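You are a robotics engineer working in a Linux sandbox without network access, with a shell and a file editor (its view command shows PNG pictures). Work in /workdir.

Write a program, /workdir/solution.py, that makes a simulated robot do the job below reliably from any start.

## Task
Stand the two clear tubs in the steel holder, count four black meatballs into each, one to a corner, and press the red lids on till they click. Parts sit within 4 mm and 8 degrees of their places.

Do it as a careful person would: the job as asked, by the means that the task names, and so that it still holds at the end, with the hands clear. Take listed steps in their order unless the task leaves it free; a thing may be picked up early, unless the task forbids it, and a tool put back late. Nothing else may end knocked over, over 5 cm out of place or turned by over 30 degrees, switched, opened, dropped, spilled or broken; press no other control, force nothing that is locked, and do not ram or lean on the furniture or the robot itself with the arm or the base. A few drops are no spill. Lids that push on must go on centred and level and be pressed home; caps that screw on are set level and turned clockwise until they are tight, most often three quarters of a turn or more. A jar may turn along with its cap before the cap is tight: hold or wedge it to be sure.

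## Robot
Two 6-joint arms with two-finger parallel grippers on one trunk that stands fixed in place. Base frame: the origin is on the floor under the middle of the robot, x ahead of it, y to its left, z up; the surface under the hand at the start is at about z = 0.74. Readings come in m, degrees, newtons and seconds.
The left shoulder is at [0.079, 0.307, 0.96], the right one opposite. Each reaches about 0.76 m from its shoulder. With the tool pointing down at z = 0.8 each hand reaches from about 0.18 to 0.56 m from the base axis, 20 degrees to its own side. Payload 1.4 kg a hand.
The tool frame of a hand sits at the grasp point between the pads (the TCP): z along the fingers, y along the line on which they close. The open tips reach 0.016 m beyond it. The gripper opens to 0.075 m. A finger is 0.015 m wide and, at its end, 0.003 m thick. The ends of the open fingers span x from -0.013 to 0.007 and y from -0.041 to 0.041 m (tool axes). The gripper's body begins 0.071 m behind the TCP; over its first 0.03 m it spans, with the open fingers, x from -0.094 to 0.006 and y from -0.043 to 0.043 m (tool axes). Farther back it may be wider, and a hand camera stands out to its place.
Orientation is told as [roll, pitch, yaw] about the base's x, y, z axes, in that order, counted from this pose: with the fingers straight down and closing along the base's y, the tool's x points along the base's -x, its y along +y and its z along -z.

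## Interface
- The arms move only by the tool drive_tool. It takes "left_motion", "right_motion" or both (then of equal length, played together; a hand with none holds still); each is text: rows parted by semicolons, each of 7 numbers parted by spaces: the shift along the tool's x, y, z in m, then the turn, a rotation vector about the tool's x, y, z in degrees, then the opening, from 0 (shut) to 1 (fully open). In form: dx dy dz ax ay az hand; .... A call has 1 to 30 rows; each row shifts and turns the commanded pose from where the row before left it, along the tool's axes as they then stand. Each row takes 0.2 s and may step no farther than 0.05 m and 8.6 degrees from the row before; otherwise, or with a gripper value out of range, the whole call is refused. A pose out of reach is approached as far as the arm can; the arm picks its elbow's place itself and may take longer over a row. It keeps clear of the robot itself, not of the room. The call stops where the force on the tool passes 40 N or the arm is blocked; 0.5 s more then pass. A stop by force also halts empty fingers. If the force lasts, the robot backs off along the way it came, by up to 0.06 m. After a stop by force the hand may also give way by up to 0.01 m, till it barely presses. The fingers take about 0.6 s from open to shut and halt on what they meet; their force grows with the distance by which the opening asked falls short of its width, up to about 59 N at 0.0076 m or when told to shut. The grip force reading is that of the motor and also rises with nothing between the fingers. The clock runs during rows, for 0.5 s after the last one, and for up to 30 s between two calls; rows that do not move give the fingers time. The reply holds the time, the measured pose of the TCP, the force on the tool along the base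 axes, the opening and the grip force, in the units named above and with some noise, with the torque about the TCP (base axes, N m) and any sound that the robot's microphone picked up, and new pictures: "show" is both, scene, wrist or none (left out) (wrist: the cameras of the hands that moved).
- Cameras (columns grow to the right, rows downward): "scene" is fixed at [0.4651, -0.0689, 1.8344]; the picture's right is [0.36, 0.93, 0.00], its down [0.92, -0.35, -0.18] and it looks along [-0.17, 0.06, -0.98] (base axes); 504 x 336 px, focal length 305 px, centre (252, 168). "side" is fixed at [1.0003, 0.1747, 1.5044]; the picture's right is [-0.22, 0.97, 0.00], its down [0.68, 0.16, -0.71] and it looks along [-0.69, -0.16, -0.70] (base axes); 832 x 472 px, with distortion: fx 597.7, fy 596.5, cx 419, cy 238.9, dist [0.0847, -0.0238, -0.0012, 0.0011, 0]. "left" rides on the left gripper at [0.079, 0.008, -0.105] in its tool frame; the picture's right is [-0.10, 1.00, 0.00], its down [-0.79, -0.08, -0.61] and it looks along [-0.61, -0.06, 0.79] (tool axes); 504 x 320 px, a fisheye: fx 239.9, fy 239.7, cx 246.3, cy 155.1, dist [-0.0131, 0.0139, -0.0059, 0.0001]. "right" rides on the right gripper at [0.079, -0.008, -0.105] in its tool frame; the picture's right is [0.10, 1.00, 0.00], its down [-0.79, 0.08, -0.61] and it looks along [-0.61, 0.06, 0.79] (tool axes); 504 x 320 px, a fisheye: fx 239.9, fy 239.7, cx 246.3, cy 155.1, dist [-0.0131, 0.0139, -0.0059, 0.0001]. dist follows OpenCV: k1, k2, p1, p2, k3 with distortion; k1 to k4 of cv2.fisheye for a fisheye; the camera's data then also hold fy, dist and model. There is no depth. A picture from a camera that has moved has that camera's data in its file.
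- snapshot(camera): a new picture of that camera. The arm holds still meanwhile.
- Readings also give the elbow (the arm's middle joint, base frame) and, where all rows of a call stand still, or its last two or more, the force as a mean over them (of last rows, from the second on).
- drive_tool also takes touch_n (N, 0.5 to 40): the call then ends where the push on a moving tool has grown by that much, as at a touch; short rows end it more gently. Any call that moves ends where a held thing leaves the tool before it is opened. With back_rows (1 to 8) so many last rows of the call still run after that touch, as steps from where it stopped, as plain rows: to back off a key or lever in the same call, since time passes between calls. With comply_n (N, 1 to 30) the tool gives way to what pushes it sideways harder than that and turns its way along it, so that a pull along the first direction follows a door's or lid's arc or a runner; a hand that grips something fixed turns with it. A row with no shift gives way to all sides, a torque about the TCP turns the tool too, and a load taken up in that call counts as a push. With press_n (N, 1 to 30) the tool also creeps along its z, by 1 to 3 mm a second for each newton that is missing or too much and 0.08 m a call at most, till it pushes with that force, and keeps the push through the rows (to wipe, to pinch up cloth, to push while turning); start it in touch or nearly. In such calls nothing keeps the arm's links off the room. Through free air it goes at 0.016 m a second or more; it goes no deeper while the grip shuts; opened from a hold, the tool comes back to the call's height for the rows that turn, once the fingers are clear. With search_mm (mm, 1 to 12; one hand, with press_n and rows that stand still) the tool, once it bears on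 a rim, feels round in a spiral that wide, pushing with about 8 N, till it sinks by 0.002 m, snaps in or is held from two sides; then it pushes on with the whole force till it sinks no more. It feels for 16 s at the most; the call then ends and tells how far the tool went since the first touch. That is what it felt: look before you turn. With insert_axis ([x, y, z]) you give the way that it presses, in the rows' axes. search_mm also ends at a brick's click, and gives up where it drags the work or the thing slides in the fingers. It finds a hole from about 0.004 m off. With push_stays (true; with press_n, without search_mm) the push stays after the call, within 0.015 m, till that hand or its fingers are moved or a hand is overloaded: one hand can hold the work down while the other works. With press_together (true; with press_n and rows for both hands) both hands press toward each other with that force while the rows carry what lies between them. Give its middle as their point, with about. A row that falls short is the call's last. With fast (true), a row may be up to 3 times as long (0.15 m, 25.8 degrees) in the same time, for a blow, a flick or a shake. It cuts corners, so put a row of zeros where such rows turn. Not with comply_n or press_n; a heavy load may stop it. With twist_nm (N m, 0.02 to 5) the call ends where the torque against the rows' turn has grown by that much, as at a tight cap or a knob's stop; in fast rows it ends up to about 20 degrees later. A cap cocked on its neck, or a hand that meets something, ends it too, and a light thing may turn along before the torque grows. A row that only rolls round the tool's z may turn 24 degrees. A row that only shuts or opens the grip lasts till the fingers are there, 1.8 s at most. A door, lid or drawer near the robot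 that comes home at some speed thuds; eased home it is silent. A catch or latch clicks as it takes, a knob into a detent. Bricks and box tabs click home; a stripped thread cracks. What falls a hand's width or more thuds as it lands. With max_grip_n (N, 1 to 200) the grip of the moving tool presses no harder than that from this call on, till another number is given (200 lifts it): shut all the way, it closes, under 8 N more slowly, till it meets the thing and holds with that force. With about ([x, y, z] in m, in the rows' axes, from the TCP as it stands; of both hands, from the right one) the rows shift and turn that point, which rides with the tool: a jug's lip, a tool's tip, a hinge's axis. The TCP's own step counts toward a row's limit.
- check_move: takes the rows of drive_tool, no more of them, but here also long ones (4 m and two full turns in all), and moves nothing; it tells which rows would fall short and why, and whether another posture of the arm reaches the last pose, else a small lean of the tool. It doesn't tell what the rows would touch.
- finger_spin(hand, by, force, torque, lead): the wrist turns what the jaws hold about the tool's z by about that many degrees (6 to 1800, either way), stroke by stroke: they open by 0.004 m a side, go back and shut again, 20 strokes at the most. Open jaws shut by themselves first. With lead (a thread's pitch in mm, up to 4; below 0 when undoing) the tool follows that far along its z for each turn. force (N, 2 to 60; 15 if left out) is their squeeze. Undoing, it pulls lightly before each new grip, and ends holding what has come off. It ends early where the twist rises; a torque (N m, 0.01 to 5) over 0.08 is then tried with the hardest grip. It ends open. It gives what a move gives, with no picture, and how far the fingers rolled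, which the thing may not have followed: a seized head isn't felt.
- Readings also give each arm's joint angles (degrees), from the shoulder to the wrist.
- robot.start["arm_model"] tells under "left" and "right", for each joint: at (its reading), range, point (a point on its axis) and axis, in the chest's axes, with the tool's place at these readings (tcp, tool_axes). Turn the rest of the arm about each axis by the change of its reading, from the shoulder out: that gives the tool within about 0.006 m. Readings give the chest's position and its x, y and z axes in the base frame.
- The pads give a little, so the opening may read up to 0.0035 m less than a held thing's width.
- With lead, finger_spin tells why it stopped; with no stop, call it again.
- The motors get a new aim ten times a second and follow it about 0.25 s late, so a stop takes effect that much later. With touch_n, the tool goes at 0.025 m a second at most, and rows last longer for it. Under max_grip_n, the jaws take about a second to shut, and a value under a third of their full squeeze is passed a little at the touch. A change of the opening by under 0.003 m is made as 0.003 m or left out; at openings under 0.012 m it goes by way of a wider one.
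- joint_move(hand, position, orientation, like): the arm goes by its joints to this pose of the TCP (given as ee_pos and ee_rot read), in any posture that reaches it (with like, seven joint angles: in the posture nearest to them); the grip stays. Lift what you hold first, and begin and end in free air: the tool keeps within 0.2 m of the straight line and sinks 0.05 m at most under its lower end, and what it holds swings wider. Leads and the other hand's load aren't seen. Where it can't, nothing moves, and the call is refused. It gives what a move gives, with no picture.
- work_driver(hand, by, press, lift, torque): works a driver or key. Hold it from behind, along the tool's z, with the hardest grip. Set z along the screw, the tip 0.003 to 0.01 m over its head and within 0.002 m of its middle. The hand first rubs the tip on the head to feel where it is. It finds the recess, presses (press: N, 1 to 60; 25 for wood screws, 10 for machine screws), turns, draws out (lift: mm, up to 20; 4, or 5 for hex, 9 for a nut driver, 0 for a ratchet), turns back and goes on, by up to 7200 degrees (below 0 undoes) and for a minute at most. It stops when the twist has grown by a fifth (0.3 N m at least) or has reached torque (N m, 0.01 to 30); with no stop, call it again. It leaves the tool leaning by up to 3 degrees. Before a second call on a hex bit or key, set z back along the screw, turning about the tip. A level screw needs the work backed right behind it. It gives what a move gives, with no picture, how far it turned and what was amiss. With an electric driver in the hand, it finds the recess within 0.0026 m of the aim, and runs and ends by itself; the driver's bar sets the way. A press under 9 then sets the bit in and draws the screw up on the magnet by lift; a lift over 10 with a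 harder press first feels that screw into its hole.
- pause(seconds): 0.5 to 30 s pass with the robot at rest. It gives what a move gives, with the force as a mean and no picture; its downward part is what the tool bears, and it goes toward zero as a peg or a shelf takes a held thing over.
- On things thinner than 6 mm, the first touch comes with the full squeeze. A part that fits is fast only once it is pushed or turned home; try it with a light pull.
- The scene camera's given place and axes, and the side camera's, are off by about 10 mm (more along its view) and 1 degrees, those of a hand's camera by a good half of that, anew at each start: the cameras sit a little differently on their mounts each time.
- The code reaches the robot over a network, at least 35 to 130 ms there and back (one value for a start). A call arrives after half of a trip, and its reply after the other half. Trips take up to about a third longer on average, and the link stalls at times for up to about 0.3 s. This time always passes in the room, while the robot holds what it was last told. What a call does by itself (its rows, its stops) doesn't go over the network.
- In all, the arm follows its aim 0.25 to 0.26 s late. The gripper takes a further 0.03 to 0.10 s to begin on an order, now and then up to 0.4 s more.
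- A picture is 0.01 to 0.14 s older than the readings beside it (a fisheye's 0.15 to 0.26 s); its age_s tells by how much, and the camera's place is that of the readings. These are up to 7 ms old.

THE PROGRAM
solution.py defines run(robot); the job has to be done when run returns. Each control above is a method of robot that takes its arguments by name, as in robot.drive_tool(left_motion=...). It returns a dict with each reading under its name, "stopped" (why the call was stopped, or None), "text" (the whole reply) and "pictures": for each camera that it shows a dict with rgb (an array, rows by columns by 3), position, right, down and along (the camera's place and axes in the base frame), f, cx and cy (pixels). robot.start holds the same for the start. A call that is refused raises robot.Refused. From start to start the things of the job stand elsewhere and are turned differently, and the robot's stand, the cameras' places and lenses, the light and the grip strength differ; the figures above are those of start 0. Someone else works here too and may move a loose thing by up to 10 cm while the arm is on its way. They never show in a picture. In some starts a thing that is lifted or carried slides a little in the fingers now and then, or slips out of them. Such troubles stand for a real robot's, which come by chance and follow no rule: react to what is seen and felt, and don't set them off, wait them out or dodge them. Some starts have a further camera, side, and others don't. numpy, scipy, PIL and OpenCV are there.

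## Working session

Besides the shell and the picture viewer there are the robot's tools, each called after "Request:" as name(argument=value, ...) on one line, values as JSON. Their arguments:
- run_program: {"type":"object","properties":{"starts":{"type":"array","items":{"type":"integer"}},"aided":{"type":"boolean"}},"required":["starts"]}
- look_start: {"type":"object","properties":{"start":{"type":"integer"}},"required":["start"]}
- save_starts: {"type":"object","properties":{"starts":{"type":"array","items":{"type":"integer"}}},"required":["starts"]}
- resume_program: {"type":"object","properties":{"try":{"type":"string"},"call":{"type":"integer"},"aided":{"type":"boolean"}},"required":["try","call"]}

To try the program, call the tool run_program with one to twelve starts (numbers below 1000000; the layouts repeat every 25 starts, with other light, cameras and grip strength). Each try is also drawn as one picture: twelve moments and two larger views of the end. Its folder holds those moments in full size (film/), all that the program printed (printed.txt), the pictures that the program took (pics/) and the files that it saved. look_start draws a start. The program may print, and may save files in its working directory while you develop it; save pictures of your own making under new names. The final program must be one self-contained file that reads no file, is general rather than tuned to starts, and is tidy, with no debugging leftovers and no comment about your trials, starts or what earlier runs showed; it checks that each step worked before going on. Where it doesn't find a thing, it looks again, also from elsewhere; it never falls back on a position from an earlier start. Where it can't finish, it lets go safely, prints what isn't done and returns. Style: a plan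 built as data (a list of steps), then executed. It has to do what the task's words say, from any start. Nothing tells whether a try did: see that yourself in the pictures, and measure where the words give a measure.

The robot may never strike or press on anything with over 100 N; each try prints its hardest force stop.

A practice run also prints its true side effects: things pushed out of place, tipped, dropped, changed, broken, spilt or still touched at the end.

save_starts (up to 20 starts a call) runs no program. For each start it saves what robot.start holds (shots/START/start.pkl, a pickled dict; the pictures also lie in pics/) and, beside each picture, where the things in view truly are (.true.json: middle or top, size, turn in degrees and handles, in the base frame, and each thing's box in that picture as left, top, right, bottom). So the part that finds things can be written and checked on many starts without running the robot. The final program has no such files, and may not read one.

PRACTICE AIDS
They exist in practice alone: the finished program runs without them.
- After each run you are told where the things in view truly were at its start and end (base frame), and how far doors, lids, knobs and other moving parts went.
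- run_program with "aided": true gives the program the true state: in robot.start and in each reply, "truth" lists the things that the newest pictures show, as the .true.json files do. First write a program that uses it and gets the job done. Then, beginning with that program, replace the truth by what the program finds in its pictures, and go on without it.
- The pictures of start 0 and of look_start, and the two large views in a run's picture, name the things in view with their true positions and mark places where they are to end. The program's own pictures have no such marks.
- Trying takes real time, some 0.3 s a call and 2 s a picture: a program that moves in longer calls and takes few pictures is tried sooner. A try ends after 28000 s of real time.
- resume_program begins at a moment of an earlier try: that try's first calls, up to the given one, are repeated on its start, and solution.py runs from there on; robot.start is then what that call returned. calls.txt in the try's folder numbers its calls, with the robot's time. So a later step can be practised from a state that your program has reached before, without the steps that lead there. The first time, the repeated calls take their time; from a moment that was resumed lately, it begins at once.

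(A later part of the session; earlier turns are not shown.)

View /tmp/a.png

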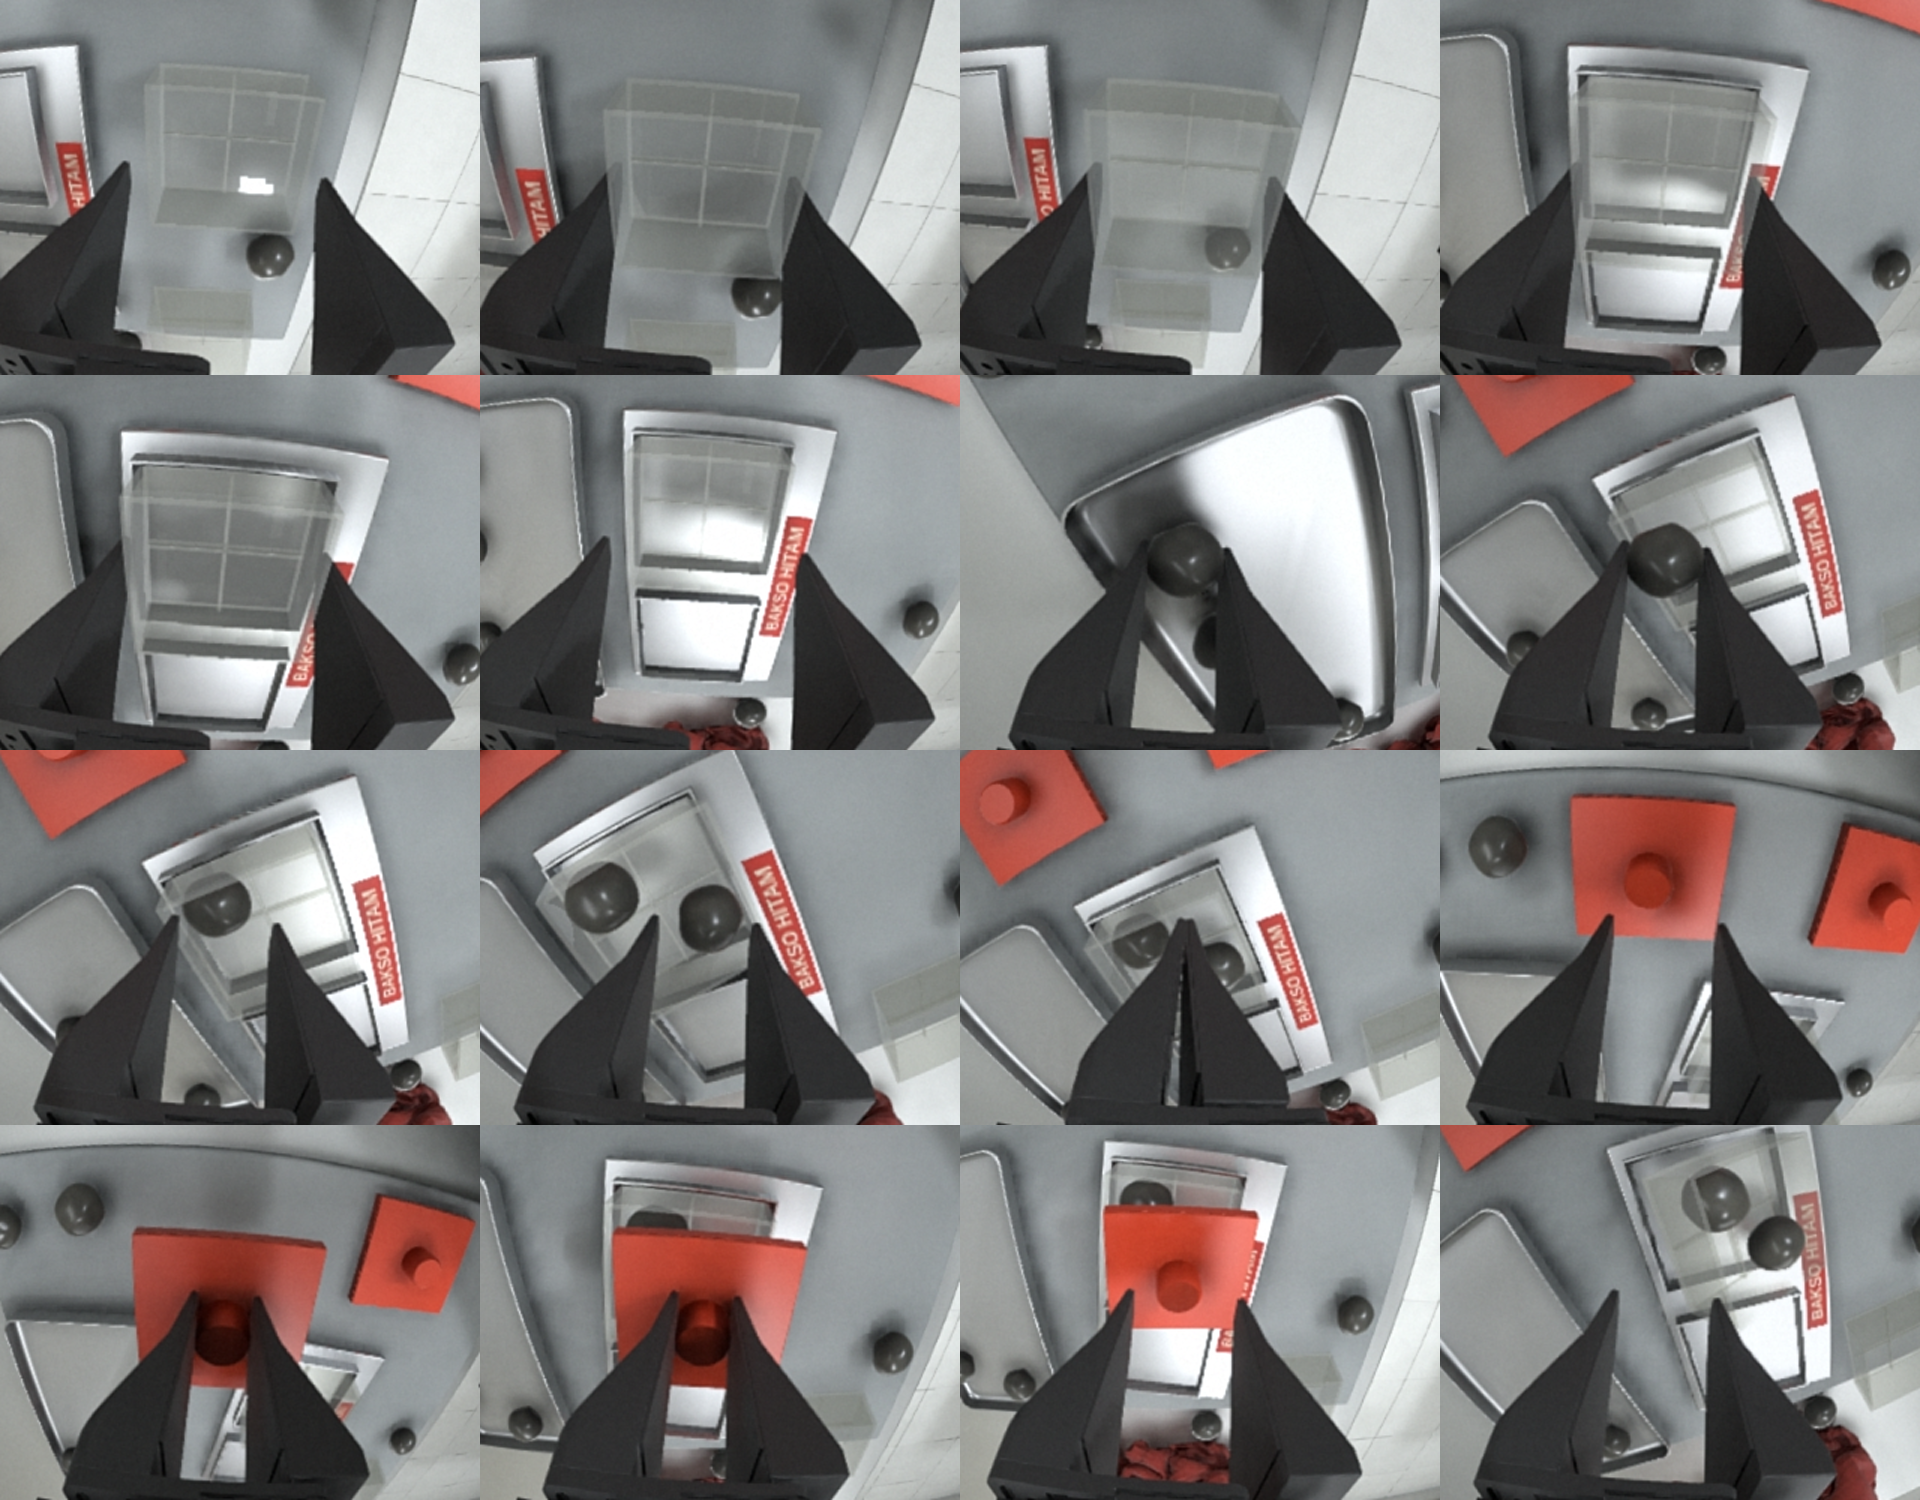

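```bash
cd /workdir; ls; wc -l src/* dev/*; cat src/10_geometry.py src/20_sizes.py
```

```text
dev
pics
runs
shots
solution.py
src
start0
   89 src/10_geometry.py
   21 src/20_sizes.py
  220 src/30_view.py
   75 src/40_models.py
   32 src/50_find.py
  286 src/60_arm.py
   33 dev/arm_err.py
   42 dev/core.py
    9 dev/data.py
   31 dev/fit0.py
   34 dev/fit_fingers.py
   37 dev/fit_station.py
   20 dev/fric.py
   60 dev/geo.py
   28 dev/poses.py
   18 dev/x1.py
   28 dev/x2.py
   64 dev/x3.py
   17 dev/xhead.py
   39 dev/xlib.py
 1183 total
import itertools
from collections import namedtuple

import cv2
import numpy as np
from scipy import ndimage
from scipy.spatial.transform import Rotation

DEG = np.pi / 180
UP = np.array([0.0, 0.0, 1.0])
TOOL_DOWN = np.diag([-1.0, 1.0, -1.0])


# ---------------------------------------------------------------- rigid motions

def pose(rot=None, at=(0, 0, 0)):
    out = np.eye(4)
    if rot is not None:
        out[:3, :3] = rot
    out[:3, 3] = at
    return out


def turn(vector):
    return cv2.Rodrigues(np.asarray(vector, float))[0]


def turn_of(rot):
    return Rotation.from_matrix(rot).as_rotvec()


def flat(x, y, z, yaw=0.0):
    return pose(turn([0, 0, yaw]), (x, y, z))


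def inverse(t):
    return pose(t[:3, :3].T, -t[:3, :3].T @ t[:3, 3])


def apply(t, points):
    return np.asarray(points, float) @ t[:3, :3].T + t[:3, 3]


def nudge(six):
    """The small motion [shift, rotation vector] as a pose."""
    return pose(turn(six[3:]), six[:3])


def six_of(t):
    return np.r_[t[:3, 3], turn_of(t[:3, :3])]


def carry_over(t):
    """Maps a small motion given in the axes of frame t to the same motion in the outer frame."""
    rot = t[:3, :3]
    return np.block([[rot, np.cross(t[:3, 3], rot.T).T], [np.zeros((3, 3)), rot]])


def spread(shift, rise, tilt, yaw):
    """Covariance of a small motion; metres and degrees."""
    return np.diag(np.square([shift, shift, rise, tilt * DEG, tilt * DEG, yaw * DEG]))


def yaw_of(t):
    return np.arctan2(t[1, 0], t[0, 0])


def tilt_of(t):
    return np.arccos(np.clip(t[2, 2], -1, 1))


def wrap(angle, period=2 * np.pi):
    return (angle + period / 2) % period - period / 2


def unit(v):
    return v / (np.linalg.norm(v, axis=-1, keepdims=True) + 1e-12)


def proper(axes):
    """The rotation whose columns are nearest to the three given axes."""
    u, _, vt = np.linalg.svd(np.array(axes, float).T)
    return u @ vt


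def square(cx, cy, half_x, half_y, z):
    return np.array([[cx + sx * half_x, cy + sy * half_y, z] for sx, sy in ((1, -1), (1, 1), (-1, 1), (-1, -1))])


# ---------------------------------------------------------------- sizes of the things, in metres
# The station frame lies on the board under the middle of the holder: x along the holder, y from label to tray.

TABLE_HEIGHT = 0.74
BOARD_THICKNESS = 0.010
BOARD = (0.0405, 0.0075, 0.170, 0.190)            # middle x, y and half sizes
TRAY = (-0.0104, 0.1335, 0.1135, 0.0576)
TRAY_RIM = 0.0163
PLATE = (0.0, 0.0, 0.095, 0.0525)
PLATE_TOP = 0.0076
LABEL = (0.0, -0.0423, 0.0451, 0.0075)
POCKETS = ((-0.0485, 0.0082), (0.0485, 0.0082))
POCKET_OUTER, POCKET_INNER, POCKET_RIM = 0.038, 0.036, 0.018

# A finger's outline in tool axes, y counted outward from its pad: front edge from the tip up, then the back edge.
FINGER_FRONT = np.array([[6.0, 2.3, 16.0], [6.1, 7.3, -12.0], [6.0, 23.6, -50.9], [6.0, 25.5, -64.0]]) / 1000
FINGER_BACK = np.array([[-5.6, 0.0, 16.0], [-56.2, 2.3, -42.5]]) / 1000
RACK = np.array([[7.6, -33.0, -64.6], [8.1, -11.5, -64.7]]) / 1000
FULL_OPENING = 0.075
```

```bash
cd /workdir; cat src/30_view.py src/40_models.py src/50_find.py
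```

```text
# ---------------------------------------------------------------- pictures

class View:
    """One picture: its lens, the image channels that the fits use, and where the camera is believed to be."""

    def __init__(self, picture):
        self.focal = np.array([picture["f"], picture.get("fy", picture["f"])], float)
        self.centre = np.array([picture["cx"], picture["cy"]], float) - 0.5
        self.dist = np.array(picture.get("dist", np.zeros(5)), float)
        self.fisheye = picture.get("model") == "fisheye"
        self.told = pose(proper([picture["right"], picture["down"], picture["along"]]), picture["position"])
        self.pose = self.told
        self.doubt = spread(0.012, 0.02, 1.3, 1.3)
        self.rgb = np.asarray(picture["rgb"], np.float32)
        logs = np.log(self.rgb + 16)
        self.light = self.rgb.mean(2)
        self.red = self.rgb[..., 0] - self.rgb[..., 1:].mean(2)
        self.tint = (logs[..., 0] + logs[..., 1]) / 2 - logs[..., 2]
        height, width = self.light.shape
        self.grid = np.stack(np.meshgrid(np.arange(width), np.arange(height)), -1).astype(float)
        self.lens = np.ones((height, width), np.float32)
        if self.fisheye:
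            rim = cv2.blur(self.rgb.max(2), (3, 3)) < 9
            rim &= np.linalg.norm(self.grid - self.centre, axis=-1) > 0.9 * self.focal[0]
            self.lens[ndimage.binary_dilation(rim, iterations=5)] = 0
        self.free = self.lens

    @property
    def eye(self):
        return self.pose[:3, 3]

    def pixels(self, points):
        """Pixels of points given in the camera's frame."""
        xy, z, k = points[..., :2], points[..., 2:], self.dist
        if self.fisheye:
            radius = np.linalg.norm(xy, axis=-1, keepdims=True) + 1e-12
            angle = np.arctan2(radius, z)
            a2 = np.minimum(angle, 1.4) ** 2
            plane = xy / radius * angle * (1 + a2 * (k[0] + a2 * (k[1] + a2 * (k[2] + a2 * k[3]))))
        else:
            plane = xy / np.maximum(z, 1e-3)
            r2 = np.minimum((plane ** 2).sum(-1, keepdims=True), 1.5)
            slant = plane @ k[[3, 2]]
            plane = plane * (1 + r2 * (k[0] + r2 * (k[1] + r2 * k[4])) + 2 * slant[..., None]) + r2 * k[[3, 2]]
        return plane * self.focal + self.centre

    def project(self, points):
        return self.pixels(apply(inverse(self.pose), points))

    def rays(self, pixels):
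        """Unit rays through pixels, in the camera's frame."""
        def undistorted(uv):
            plane = (uv - self.centre) / self.focal
            if not self.fisheye:
                return unit(np.concatenate([plane, np.ones_like(plane[..., :1])], -1))
            angle = np.linalg.norm(plane, axis=-1, keepdims=True)
            return np.concatenate([unit(plane) * np.sin(angle), np.cos(angle)], -1)

        guess = pixels = np.asarray(pixels, float)
        for _ in range(4):
            guess = guess + pixels - self.pixels(undistorted(guess))
        return undistorted(guess)

    def on_plane(self, pixels, z):
        rays = self.rays(pixels) @ self.pose[:3, :3].T
        return self.eye + rays * (z - self.eye[2]) / np.minimum(rays[..., 2:], -1e-3)

    @staticmethod
    def sample(image, pixels):
        rows = np.asarray(pixels, np.float32).reshape(-1, 2)
        padded = np.zeros((-(-len(rows) // 256) * 256, 2), np.float32)
        padded[:len(rows)] = np.clip(rows, -9, 9999)
        got = cv2.remap(image, padded.reshape(-1, 256, 2), None, cv2.INTER_LINEAR)
        return got.reshape(len(padded), -1)[:len(rows)].reshape(np.shape(pixels)[:-1] + image.shape[2:])

    def sees(self, points):
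        return self.sample(self.free, self.project(points)) > 0.99


# ---------------------------------------------------------------- fitting edge models to a picture

# An edge runs from a to b. Its cue names how it shows; inside is a point on the side where the cue is high.
Edge = namedtuple("Edge", "a b cue inside weight", defaults=(None, 1.0))
Fit = namedtuple("Fit", "pose doubt info pull support count score")

# cue: image channel, profile, sign (0: either way round), the contrast that counts as half sure
CUES = {"step": ("light", "slope", 0, 0.10), "red": ("red", "slope", 1, 0.15), "dark": ("light", "slope", -1, 0.15),
        "tint": ("tint", "slope", 1, 0.02), "dim": ("light", "slope", 0, 0.04), "line": ("light", "ridge", 1, 0.03)}
PROFILE_STEP = 0.5


def ring(corners, cue, inside=None, weight=1.0):
    return [Edge(a, b, cue, inside, weight) for a, b in zip(corners, np.roll(corners, -1, 0))]


def box_outline(low, high, eye, cue, weight=1.0):
    """The edges that make the silhouette of a box seen from eye."""
    ends, middle, edges = np.array([low, high], float), (np.array(low) + high) / 2, []
    facing = np.array([eye < ends[0], eye > ends[1]])
    for axis, i, j in itertools.product(range(3), (0, 1), (0, 1)):
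        u, v = (axis + 1) % 3, (axis + 2) % 3
        if facing[i, u] != facing[j, v]:
            line = ends.copy()
            line[:, u], line[:, v] = ends[i, u], ends[j, v]
            edges.append(Edge(line[0], line[1], cue, middle, weight))
    return edges


def hidden(points, eye, boxes):
    """Which points lie behind any of the boxes (frame, low, high), seen from eye."""
    out = np.zeros(points.shape[:-1], bool)
    for frame, low, high in boxes:
        back = inverse(frame)
        start = apply(back, points)
        way = apply(back, eye) - start + 1e-12
        near, far = (np.add(low, 2e-4) - start) / way, (np.subtract(high, 2e-4) - start) / way
        leave = np.maximum(near, far).min(-1)
        out |= (np.minimum(near, far).max(-1) < leave) & (leave > 0)
    return out


def cut_up(view, edges, seen, boxes, mask):
    """Cuts edges into pieces of some 14 pixels; returns the clear pieces' points and the edge of each."""
    pieces, owners = [], []
    for index, edge in enumerate(edges):
        line = view.pixels(apply(seen, np.linspace(edge.a, edge.b, 3)))
        length = min(np.linalg.norm(np.diff(line, axis=0), axis=1).sum(), 420)
        if length > 7:
            count = max(1, round(length / 14))
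            along = np.linspace(2 / length, 1 - 2 / length, 7 * count).reshape(count, 7, 1)
            pieces.append(edge.a + along * (np.array(edge.b) - edge.a))
            owners += [index] * count
    if not pieces:
        return np.zeros((0, 7, 3)), np.zeros(0, int)
    pieces = np.concatenate(pieces)
    clear = view.sample(mask, view.pixels(apply(seen, pieces))) > 0.99
    clear &= ~hidden(pieces, inverse(seen)[:3, 3], boxes)
    keep = clear.all(1)
    return pieces[keep], np.array(owners)[keep]


def edge_peaks(view, edges, pieces, owners, seen, doubt, mask):
    """For each piece: how a small motion shifts it across itself, and where and how strongly its cue shows nearby."""
    uv = view.pixels(apply(seen, pieces))
    middle = pieces[:, 3]
    normal = unit(uv[:, -1] - uv[:, 0]) @ np.array([[0, 1.0], [-1, 0]])
    inside = np.array([p if edges[o].inside is None else edges[o].inside for p, o in zip(middle, owners)])
    towards = view.pixels(apply(seen, middle + 0.05 * (inside - middle))) - uv[:, 3]
    normal *= np.where((towards * normal).sum(1) < 0, -1, 1)[:, None]
    motions = np.concatenate([np.broadcast_to(np.eye(3), (len(middle), 3, 3)), np.cross(np.eye(3), middle[:, None])], 1)
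    moved = view.pixels(apply(seen, middle[:, None] + 1e-5 * motions)) - uv[:, 3:4]
    slope = (moved * normal[:, None]).sum(-1) / 1e-5
    reach = np.clip(3 * np.sqrt(np.einsum("ni,ij,nj->n", slope, doubt, slope)), 0, 28) + 2.5
    offsets = np.arange(-np.ceil(reach.max()) - 3, np.ceil(reach.max()) + 3.1, PROFILE_STEP)
    spots = uv[:, :, None] + offsets[:, None] * normal[:, None, None]
    usable = ndimage.minimum_filter1d(view.sample(mask, spots).min(1), 7, axis=1) > 0.5
    usable &= np.abs(offsets) <= reach[:, None]
    response = np.zeros(usable.shape)
    cues = np.array([edges[o].cue for o in owners])
    for cue in set(cues):
        channel, profile, sign, half = CUES[cue]
        across = view.sample(getattr(view, channel), spots[cues == cue]).mean(1)
        if profile == "slope":
            found = 6.5 * ndimage.gaussian_filter1d(across, 1.5 if channel == "light" else 2.0, axis=1, order=1)
        else:
            found = ndimage.gaussian_filter1d(across, 1.2, axis=1) - ndimage.gaussian_filter1d(across, 5.0, axis=1)
        if channel != "tint":
            found /= ndimage.uniform_filter1d(view.sample(view.light, spots[cues == cue, 3]), 15, axis=1) + 25
        response[cues == cue] = (found * sign if sign else np.abs(found)) / half
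    left, mid, right = response[:, :-2], response[:, 1:-1], response[:, 2:]
    height = np.where((mid > left) & (mid >= right) & usable[:, 1:-1], np.maximum(mid, 0), 0)
    where = offsets[1:-1] + PROFILE_STEP * (left - right) / np.minimum(2 * (left - 2 * mid + right), -1e-9)
    best = np.argsort(-height, axis=1)[:, :5]
    height, where = np.take_along_axis(height, best, 1), np.take_along_axis(where, best, 1)
    strength = height ** 2 / (1 + height ** 2) * (0.4 + 0.6 * height / (height[:, :1] + 1e-9))
    return slope, np.where(height > 0, where, 0), strength


def best_motion(slope, where, strength, weight, doubt, home, tries):
    """The likeliest small motion, by annealed soft matching from many starting points drawn from the prior."""
    prior = np.linalg.inv(doubt)
    motion = home + np.random.default_rng(0).standard_normal((tries, 6)) @ np.linalg.cholesky(doubt).T
    motion[0] = 0
    outer = (slope[:, :, None] * slope[:, None]).reshape(-1, 36)
    for blur in (4.0, 3.0, 2.2, 1.6, 1.2, 0.9, 0.7, 0.7, 0.7)[0 if tries > 1 else 4:]:
        match = 12 * strength * np.exp(-0.5 * ((where - (motion @ slope.T)[..., None]) / blur) ** 2)
        total = match.sum(-1)
        share = match / (1 + total[..., None]) * weight[:, None] / blur ** 2
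        info, pull = (share.sum(-1) @ outer).reshape(-1, 6, 6), (share * where).sum(-1) @ slope
        score = np.log1p(total) @ weight - 0.5 * np.einsum("si,ij,sj->s", motion - home, prior, motion - home)
        motion = np.linalg.solve(info + prior, (pull + prior @ home)[..., None])[..., 0]
    best = score.argmax()
    support = np.average(total[best] / (1 + total[best]), weights=weight)
    return motion[best], info[best], pull[best], support, score[best]


def fit_edges(view, model, seen, doubt, boxes=(), mask=None, tries=60):
    """Fits a rigid model to a picture.

    model(eye) lists its edges, seen is its guessed pose in the camera's frame and doubt the covariance of that
    guess, in the model's axes. The result's info and pull are what the picture alone says of a motion from the guess.
    """
    mask = view.free if mask is None else mask
    now, window, fit = seen, doubt, Fit(seen, doubt, np.zeros((6, 6)), np.zeros(6), 0.0, 0, 0.0)
    for starts in (tries, tries // 4 + 1, 1):
        edges = model(inverse(now)[:3, 3])
        pieces, owners = cut_up(view, edges, now, boxes, mask)
        if len(pieces) < 3:
            break
        weight = np.array([edges[o].weight for o in owners])
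        peaks = edge_peaks(view, edges, pieces, owners, now, window, mask)
        gone = six_of(inverse(seen) @ now)
        motion, info, pull, support, score = best_motion(*peaks, weight, doubt, -gone, starts)
        now = now @ nudge(motion)
        after = np.linalg.inv(np.linalg.inv(doubt) + info)
        window = after * 4 + window / 8
        fit = Fit(now, after, info, pull + info @ gone, support, len(pieces), score)
    return fit


# ---------------------------------------------------------------- what the things look like

def on_finger(points, side, opening):
    return (points + [0, opening / 2, 0]) * [1, side, 1]


def gripper_edges(hand, opening):
    """The dark outline of the fingers. The rack sits on the finger at the robot's own side."""
    edges, outer = [], 1 if hand == "left" else -1
    for side in (1, -1):
        front, back = on_finger(FINGER_FRONT, side, opening), on_finger(FINGER_BACK, side, opening)
        inside = on_finger(np.array([-0.01, 0.008, -0.04]), side, opening)
        end = back[0] + (0.7 if side == outer else 1.0) * (back[1] - back[0])
        edges += [Edge(a, b, "dark", inside) for a, b in ((front[0], front[1]), (front[1], front[2]), (back[0], end))]
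    if opening > 0.06:
        rack = on_finger(RACK, outer, opening)
        edges.append(Edge(rack[0], rack[1], "dark", rack[0] - 0.01 * UP))
    return edges


def cover(view, mask, points, margin=2):
    """Clears the convex outline of points (camera frame) in mask."""
    hull = cv2.convexHull(np.clip(view.pixels(points), -2000, 2000).round().astype(np.int32))
    cv2.fillConvexPoly(mask, hull, 0)
    cv2.polylines(mask, [hull], True, 0, 2 * margin + 1)


def gripper_mask(view, mount, opening):
    mask, seen = view.lens.copy(), inverse(mount)
    for side in (1, -1):
        front = on_finger(FINGER_FRONT, side, opening)
        back = on_finger(FINGER_BACK[0] + np.outer([0, 0.5, 1.3], FINGER_BACK[1] - FINGER_BACK[0]), side, opening)
        cover(view, mask, apply(seen, np.r_[front[:2], back[:2]]))
        cover(view, mask, apply(seen, np.r_[front[1:], back[1:]]))
    half = max(0.045, opening / 2 + 0.026)
    body = itertools.product((-0.094, 0.009), np.linspace(-half, half, 9), (-0.063, -0.1, -0.2))
    cover(view, mask, apply(seen, list(body)))
    return mask


def slab(place, bottom, top, frame=np.eye(4)):
    x, y, half_x, half_y = place
    return frame, np.array([x - half_x, y - half_y, bottom]), np.array([x + half_x, y + half_y, top])


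def holder_boxes():
    middle, half = (POCKET_OUTER + POCKET_INNER) / 2, (POCKET_OUTER - POCKET_INNER) / 2
    boxes = [slab(PLATE, 0, PLATE_TOP)]
    for (x, y), side in itertools.product(POCKETS, (1, -1)):
        boxes.append(slab((x + side * middle, y, half, POCKET_OUTER), 0, POCKET_RIM))
        boxes.append(slab((x, y + side * middle, POCKET_OUTER, half), 0, POCKET_RIM))
    return boxes


def walls(place, bottom, top, eye, outward=1):
    """Top and bottom edges of those of a rectangle's four walls whose face is turned to the eye."""
    edges = []
    for high, low in zip(ring(square(*place, top), "step"), ring(square(*place, bottom), "step", weight=0.6)):
        if outward * np.cross(unit(high.b - high.a), UP) @ unit(eye - high.a) > 0.08:
            edges += [high, low]
    return edges


def station_edges(eye):
    edges = ring(square(*LABEL, PLATE_TOP), "red", np.array([*LABEL[:2], PLATE_TOP]), 2.0)
    edges += ring(square(*PLATE, PLATE_TOP), "step") + walls(PLATE, 0, PLATE_TOP, eye)[1::2]
    for (x, y), (half, outward) in itertools.product(POCKETS, ((POCKET_OUTER, 1), (POCKET_INNER, -1))):
        edges += walls((x, y, half, half), PLATE_TOP, POCKET_RIM, eye, outward)
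    for edge in ring(square(*TRAY, TRAY_RIM), "line", weight=0.5):
        corner = 0.018 * unit(edge.b - edge.a)
        edges.append(edge._replace(a=edge.a + corner, b=edge.b - corner))
    board = ring(square(*BOARD, 0), "step") + walls(BOARD, -BOARD_THICKNESS, 0, eye)[1::2]
    return edges + [edge._replace(weight=0.4) for edge in board]


# ---------------------------------------------------------------- finding things in a picture

def red_mask(view, level=0.35):
    return (view.red > level * view.light) & (view.red > 14) & (view.free > 0)


def label_ends(view, z):
    """The pixels at both ends of each red patch that has about the shape of the holder's label at height z."""
    patches, count = ndimage.label(ndimage.binary_closing(red_mask(view, 0.15), np.ones((3, 3))))
    found = []
    for index in np.flatnonzero(np.bincount(patches.ravel())[1:] > 25) + 1:
        spots = view.on_plane(view.grid[patches == index], z)
        corners = cv2.boxPoints(cv2.minAreaRect(spots[:, :2].astype(np.float32)))
        sides = np.linalg.norm(corners - np.roll(corners, -1, 0), axis=1)
        corners = np.roll(corners, -sides[:2].argmin(), 0)
        if 0.7 < sides.max() / (2 * LABEL[2]) < 1.35 and 0.35 < sides.min() / (2 * LABEL[3]) < 1.9:
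            found.append(view.project([[*corners[:2].mean(0), z], [*corners[2:].mean(0), z]]))
    return found


def pin_to_label(view, seen, doubt, ends):
    """The station's pose in the camera's frame, and its doubt, once the label's ends are known to lie at these pixels."""
    points = np.array([[LABEL[0] + side * LABEL[2], LABEL[1], PLATE_TOP] for side in (1, -1)])
    motion = np.zeros(6)
    for _ in range(4):
        uv = [view.pixels(apply(seen @ nudge(motion + 1e-5 * d), points)).ravel() for d in np.eye(7, 6, -1)]
        slope = (np.array(uv[1:]) - uv[0]).T / 1e-5
        gain = doubt @ slope.T @ np.linalg.inv(slope @ doubt @ slope.T + 2.5 ** 2 * np.eye(4))
        motion = gain @ (ends.ravel() - uv[0] + slope @ motion)
    return seen @ nudge(motion), doubt - gain @ slope @ doubt, motion @ np.linalg.solve(doubt, motion)
```

```bash
cd /workdir; cat src/60_arm.py
```

```text
# ---------------------------------------------------------------- the arms

JOINTS = [0, 1, 3, 4, 5, 6]                     # the third of the seven readings is a dummy
PLAY = 0.2 * DEG                                # half the slack between a motor and its link
ROW_SHIFT, ROW_TURN, MOST_ROWS = 0.048, 8.3 * DEG, 30


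class Chain:
    """The nominal kinematics of an arm, in the base frame, for many sets of joint angles at once."""

    def __init__(self, model, chest):
        self.zero = np.radians(model["at"])[JOINTS]
        self.low, self.high = np.radians(model["range"])[JOINTS].T
        self.points = apply(chest, model["point"])[JOINTS]
        self.axes = unit(np.array(model["axis"])[JOINTS] @ chest[:3, :3].T)
        self.tool = chest @ pose(proper(model["tool_axes"]), model["tcp"])

    def forward(self, angles):
        """Tool poses, Jacobians (shift of the TCP, turn) and points on the joint axes."""
        change = np.atleast_2d(angles) - self.zero
        link = np.tile(np.eye(4), (len(change), 1, 1))
        axes, points = np.zeros((2, len(change), 6, 3))
        for j, (axis, point) in enumerate(zip(self.axes, self.points)):
            axes[:, j], points[:, j] = link[:, :3, :3] @ axis, link[:, :3, :3] @ point + link[:, :3, 3]
            skew, angle = np.cross(np.eye(3), axis), change[:, j, None, None]
            step = np.tile(np.eye(4), (len(change), 1, 1))
            step[:, :3, :3] += np.sin(angle) * skew + (1 - np.cos(angle)) * (skew @ skew)
            step[:, :3, 3] = point - step[:, :3, :3] @ point
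            link = link @ step
        tools = link @ self.tool
        slopes = np.concatenate([np.cross(axes, tools[:, None, :3, 3] - points), axes], 2).transpose(0, 2, 1)
        return tools, slopes, points

    def seed(self, goals):
        """Joint angles near those that reach the goals with the elbow up."""
        wrist = goals[:, :3, 3] - 0.045 * goals[:, :3, 0] - 0.17 * goals[:, :3, 2] - self.points[0]
        bearing = np.arctan2(wrist[:, 1], wrist[:, 0])
        angles = np.tile(np.radians([0.0, 40, 75, 55, 90, 0]), (len(goals), 1))
        angles[:, 0] = bearing * self.axes[0, 2]
        tools, slopes, _ = self.forward(angles)
        lacking = np.cross(tools[:, :3, 1], goals[:, :3, 1])
        angles[:, 5] = np.arctan2((lacking * slopes[:, 3:, 5]).sum(1), (tools[:, :3, 1] * goals[:, :3, 1]).sum(1))
        return angles

    def solve(self, goals, angles=None):
        """Joint angles for the goals, and whether each is met."""
        angles = self.seed(goals) if angles is None else np.tile(angles, (len(goals), 1))
        for _ in range(25):
            tools, slopes, _ = self.forward(angles)
            error = np.c_[goals[:, :3, 3] - tools[:, :3, 3],
                          Rotation.from_matrix(goals[:, :3, :3] @ tools[:, :3, :3].transpose(0, 2, 1)).as_rotvec()]
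            if np.abs(error).max() < 1e-5:
                break
            back = slopes.transpose(0, 2, 1)
            step = np.linalg.solve(back @ slopes + 2e-5 * np.eye(6), back @ error[..., None])[..., 0]
            angles = angles + step / np.maximum(1, np.abs(step).max(1, keepdims=True) / 0.35)
            angles[:, 2] = np.maximum(angles[:, 2], self.low[2])
        return angles, np.abs(error).max(1) < 1e-3

    def weight_torques(self, angles):
        """Roughly what the arm's own weight loads each joint with, in N m."""
        tools, slopes, points = self.forward(angles)
        masses = ((1, points[:, 1:3].mean(1), 14.0), (2, points[:, 2:4].mean(1), 10.0), (3, points[:, 4], 5.0),
                  (5, (tools @ [-0.04, 0, -0.11, 1])[:, :3], 9.0))
        torques = np.zeros((len(tools), 6))
        for last, centre, weight in masses:
            moment = np.cross(centre[:, None] - points, -weight * UP)
            torques[:, :last + 1] += (moment * slopes[:, 3:].transpose(0, 2, 1)).sum(-1)[:, :last + 1]
        return torques - [0, 9.0, 4.8, 0.4, 0, 0]


class Arm:
    """One arm. It learns from its camera where it truly is, and leads its joints against their friction.

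    Poses are those of the real fingers, in the station frame. The learnt errors are, for each joint, an offset,
    a share of slack and a give under weight, and last a shift and turn of the station itself.
    """

    def __init__(self, robot, hand):
        self.robot, self.hand = robot, hand
        start = robot.start
        self.chain = Chain(start["arm_model"][hand], pose(proper(start["chest axes"]), start["chest position"]))
        self.station = np.eye(4)
        self.errors = np.r_[np.zeros(6), -PLAY * np.array([1, 0.2, 0, 1, 1, 1]), np.zeros(10)]
        self.error_doubt = np.diag(np.square(np.r_[
            np.array([1.2, 2, 2, 2.5, 1.5, 3.5]) * DEG, np.full(6, 0.07 * DEG),
            np.array([0, 0.12, 0.25, 0.8, 1.5, 0]) * DEG, 0.018, 0.018, 0.004, 1.5 * DEG]))
        self.local = np.eye(4)
        self.friction = np.radians([0.3, 1.55, 1.1, 1.3, 0.95, 0.95])
        self.droop = np.radians([0, -0.25, -0.1, -0.1, 0, 0])
        self.slack = np.zeros(6)
        self.angles = np.radians(start[hand + "_joint angles"])[JOINTS]
        self.read(start)
        self.command, self.command_known = self.angles, True
        self.grip = start[hand + "_gripper_width"] / FULL_OPENING
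        self.told_mount = self.mount = inverse(self.told) @ View(start["pictures"][hand]).told

    def read(self, reply):
        self.reply = reply
        rot = Rotation.from_euler("xyz", reply[self.hand + "_ee_rot"], degrees=True).as_matrix() @ TOOL_DOWN
        self.told = pose(rot, reply[self.hand + "_ee_pos"])
        coarse = np.radians(reply[self.hand + "_joint angles"])[JOINTS]
        tools, slopes, _ = self.chain.forward(coarse)
        slope = slopes[0, :3]
        gain = slope.T @ np.linalg.inv(slope @ slope.T + 0.01 * np.eye(3))
        self.angles = coarse + gain @ (self.told[:3, 3] - tools[0, :3, 3])
        self.opening = reply[self.hand + "_gripper_width"]
        self.force = self.station[:3, :3].T @ reply[self.hand + "_wrist_force"]

    # ---- where the hand truly is

    def frame(self):
        """The base frame as seen from the station."""
        return self.local @ flat(*self.errors[18:]) @ inverse(self.station)

    def bend(self, angles, slack):
        """How far the links stand from their motors' readings."""
        return self.errors[:6] + self.errors[6:12] * slack + self.errors[12:18] * self.chain.weight_torques(angles)

    def links(self):
        return self.angles + self.bend(self.angles, self.slack)[0]

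    def tools(self, links):
        return self.frame() @ self.chain.forward(links)[0]

    @property
    def pose(self):
        return self.tools(self.links())[0]

    def reach(self, goals, near=None):
        """Link angles for the goals, and how far each stays inside the joints' ranges (below 0: out of reach)."""
        links, met = self.chain.solve(inverse(self.frame()) @ np.array(goals).reshape(-1, 4, 4), near)
        motors = links - self.errors[:6]
        room = np.minimum(motors - self.chain.low, self.chain.high - motors).min(1)
        return links, np.where(met, room, -1.0)

    def error_slopes(self):
        """How each learnt error moves the hand, as small motions of the station frame."""
        tools, slopes, _ = self.chain.forward(self.links())
        joints = carry_over(self.frame() @ pose(None, tools[0, :3, 3])) @ slopes[0]
        return np.c_[joints, joints * self.slack, joints * self.chain.weight_torques(self.angles), np.eye(6)[:, [0, 1, 2, 5]]]

    def view(self, picture):
        view = View(picture)
        view.free = gripper_mask(view, self.mount, self.opening)
        return view

    def register(self, view, boxes=()):
        """Sets the view's pose from the station's edges in it, and learns from that; tells whether they were found."""
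        self.local = np.eye(4)
        slopes = self.error_slopes()
        about = carry_over(pose(None, self.pose[:3, 3]))
        stray = about @ spread(0.0011, 0.0009, 0.28, 0.22) @ about.T
        doubt = slopes @ self.error_doubt @ slopes.T + stray
        view.pose, view.doubt = self.pose @ self.mount, doubt
        seen, guess = inverse(view.pose), (inverse(view.pose), doubt)
        if np.trace(doubt[3:, 3:]) > (1.5 * DEG) ** 2:
            pinned = [pin_to_label(view, seen, doubt, ends[::way]) for ends in label_ends(view, PLATE_TOP) for way in (1, -1)]
            guess = min(pinned, key=lambda p: p[2], default=(None, None, np.inf))
            if guess[2] > 30:
                return False
        fit = fit_edges(view, station_edges, guess[0], guess[1], holder_boxes() + list(boxes))
        if fit.count < 12 or fit.support < 0.55:
            return False
        info, moved = fit.info / 2, six_of(inverse(fit.pose) @ seen)
        gain = self.error_doubt @ slopes.T @ np.linalg.solve(np.eye(6) + info @ doubt, info)
        self.errors = self.errors + gain @ moved
        self.error_doubt = self.error_doubt - gain @ slopes @ self.error_doubt
        view.pose, view.doubt = inverse(fit.pose), 2 * fit.doubt
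        self.local = view.pose @ inverse(self.pose @ self.mount)
        return True

    # ---- moving

    def send(self, commands, still=0, **options):
        """Drives through the commanded joint angles, then stands for some rows; returns the last reply."""
        rows, tools = [], self.chain.forward([self.command, *commands])[0]
        for before, after in zip(tools, tools[1:]):
            step = six_of(inverse(before) @ after)
            parts = int(max(np.linalg.norm(step[:3]) / ROW_SHIFT, np.linalg.norm(step[3:]) / ROW_TURN)) + 1
            for k in range(parts):
                rows.append(np.r_[turn(-step[3:] * k / parts) @ step[:3], step[3:] / DEG] / parts)
        rows += [np.zeros(6)] * still
        for first in range(0, len(rows), MOST_ROWS):
            text = "; ".join(" ".join(f"{v:.6f}" for v in (*row, self.grip)) for row in rows[first:first + MOST_ROWS])
            now = {key: value for key, value in options.items() if key != "show" or first + MOST_ROWS >= len(rows)}
            self.read(self.robot.drive_tool(**{self.hand + "_motion": text}, **now))
            if self.reply["stopped"]:
                break
        if len(commands):
            self.command = commands[-1]
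        if self.reply["stopped"] or "press_n" in options:
            self.command, self.command_known = self.angles + self.droop + self.friction * self.slack, False
        return self.reply

    def follow(self, path, still=1, **options):
        """Takes the links through the given angles, one set a row; returns why the move was stopped, if it was."""
        start, heading = self.angles, np.clip((self.command - self.angles - self.droop) / self.friction, -1, 1)
        last, slack, commands, run = self.links(), self.slack, [], np.zeros(6)
        for index, links in enumerate(path):
            moving = np.abs(links - last) > 0.03 * DEG
            way = np.where(moving, np.sign(links - last), heading)
            run = np.where(way * heading > 0, run, 0) + np.abs(links - last) * moving
            slack, last = np.where(moving, way, slack), np.where(moving, links, last)
            if index == 0 and np.abs(way - heading).max() > 0.5:
                commands.append(start + self.droop + 0.85 * self.friction * way)
            heading = way
            commands.append(last - self.bend(last, slack)[0] + self.droop + self.friction * way)
        commands = np.clip(commands, self.chain.low + 0.2 * DEG, self.chain.high - 0.2 * DEG)
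        reply = self.send(commands, still, **options)
        self.slack = np.where(run > 1.0 * DEG, slack, np.clip(self.slack + (self.angles - start) / PLAY, -1, 1))
        if not reply["stopped"] and "press_n" not in options:
            self.learn_friction(heading, (run > 0) & (np.abs(self.angles - start) > 0.1 * DEG), run > 0)
        return reply["stopped"]

    def learn_friction(self, heading, moved, driven):
        """A joint that has just moved trails its command by its friction; one that stuck trails by less than that."""
        extra = self.command - self.angles - self.droop - self.friction * heading
        extra = np.where(moved | (driven & (extra * heading > 0)), extra, 0)
        if self.command_known:
            extra = np.clip(extra, -0.6 * DEG, 0.6 * DEG)
            self.droop = np.clip(self.droop + 0.45 * extra, -2.5 * DEG, 2.5 * DEG)
            self.friction = np.clip(self.friction + 0.3 * extra * heading, 0.05 * DEG, 3 * DEG)
        else:
            self.command, self.command_known = self.command - extra, moved[:4].all()

    def glide(self, goal, speed=0.12, **options):
        """Moves the hand to the goal along a straight line, easing in and out."""
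        start = self.pose
        shift, rotation = goal[:3, 3] - start[:3, 3], turn_of(goal[:3, :3] @ start[:3, :3].T)
        shares = eased(max(np.linalg.norm(shift) / speed, np.linalg.norm(rotation) / (25 * DEG)))
        goals = [pose(turn(share * rotation) @ start[:3, :3], start[:3, 3] + share * shift) for share in shares]
        return self.follow(self.reach(goals, self.links())[0], **options)

    def swing(self, links, **options):
        """Moves the links evenly to these angles."""
        start = self.links()
        tools = self.tools(np.linspace(start, links, 9))
        steps = np.array([six_of(inverse(a) @ b) for a, b in zip(tools, tools[1:])])
        seconds = max(np.linalg.norm(steps[:, :3], axis=1).sum() / 0.18, np.linalg.norm(steps[:, 3:], axis=1).sum() / (36 * DEG))
        return self.follow(start + np.outer(eased(seconds), links - start), **options)

    def off(self, goal):
        """How far the hand is from the goal; a degree counts as 1.2 mm."""
        step = six_of(inverse(self.pose) @ goal)
        return np.linalg.norm(step * [1, 1, 1, 0.07, 0.07, 0.07])

    def settle(self, goal, within=0.0008, speed=0.06, tries=4, **options):
        """Glides to the goal and corrects what friction leaves over."""
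        for _ in range(tries):
            if self.off(goal) < within:
                break
            stopped = self.glide(goal, speed, **options)
            if stopped:
                return stopped
        return None

    def set_fingers(self, opening, force=None, wait=2):
        self.grip = float(np.clip(opening / FULL_OPENING, 0, 1))
        self.send([], wait, **({} if force is None else {"max_grip_n": force}))

    def picture(self):
        return self.view(self.send([], 1, show="wrist")["pictures"][self.hand])

    def find_mount(self):
        """Finds how the camera really sits on the hand from the outline of the fingers at two openings."""
        seen, to_tool = inverse(self.told_mount), carry_over(self.told_mount)
        doubt = to_tool @ spread(0.004, 0.0075, 0.4, 0.4) @ to_tool.T
        info, pull, found = np.linalg.inv(doubt), np.zeros(6), 0
        for opening in (0.03, FULL_OPENING):
            self.set_fingers(opening, 200)
            view = self.picture()
            fit = fit_edges(view, lambda eye: gripper_edges(self.hand, self.opening), seen, doubt, mask=view.lens)
            if fit.support > 0.6:
                info, pull, found = info + fit.info, pull + fit.pull, found + 1
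        self.mount = inverse(seen @ nudge(np.linalg.solve(info, pull)))
        return found > 0


def eased(seconds):
    """The share of a move that is done after each row, gentle at its start and more so at its end."""
    rows = int(seconds / 0.2 + 2.3)
    speeds = np.minimum(1, np.minimum((np.arange(rows) + 1) / 2, ((rows - np.arange(rows)) / 3) ** 1.5))
    return np.cumsum(speeds) / speeds.sum()
```

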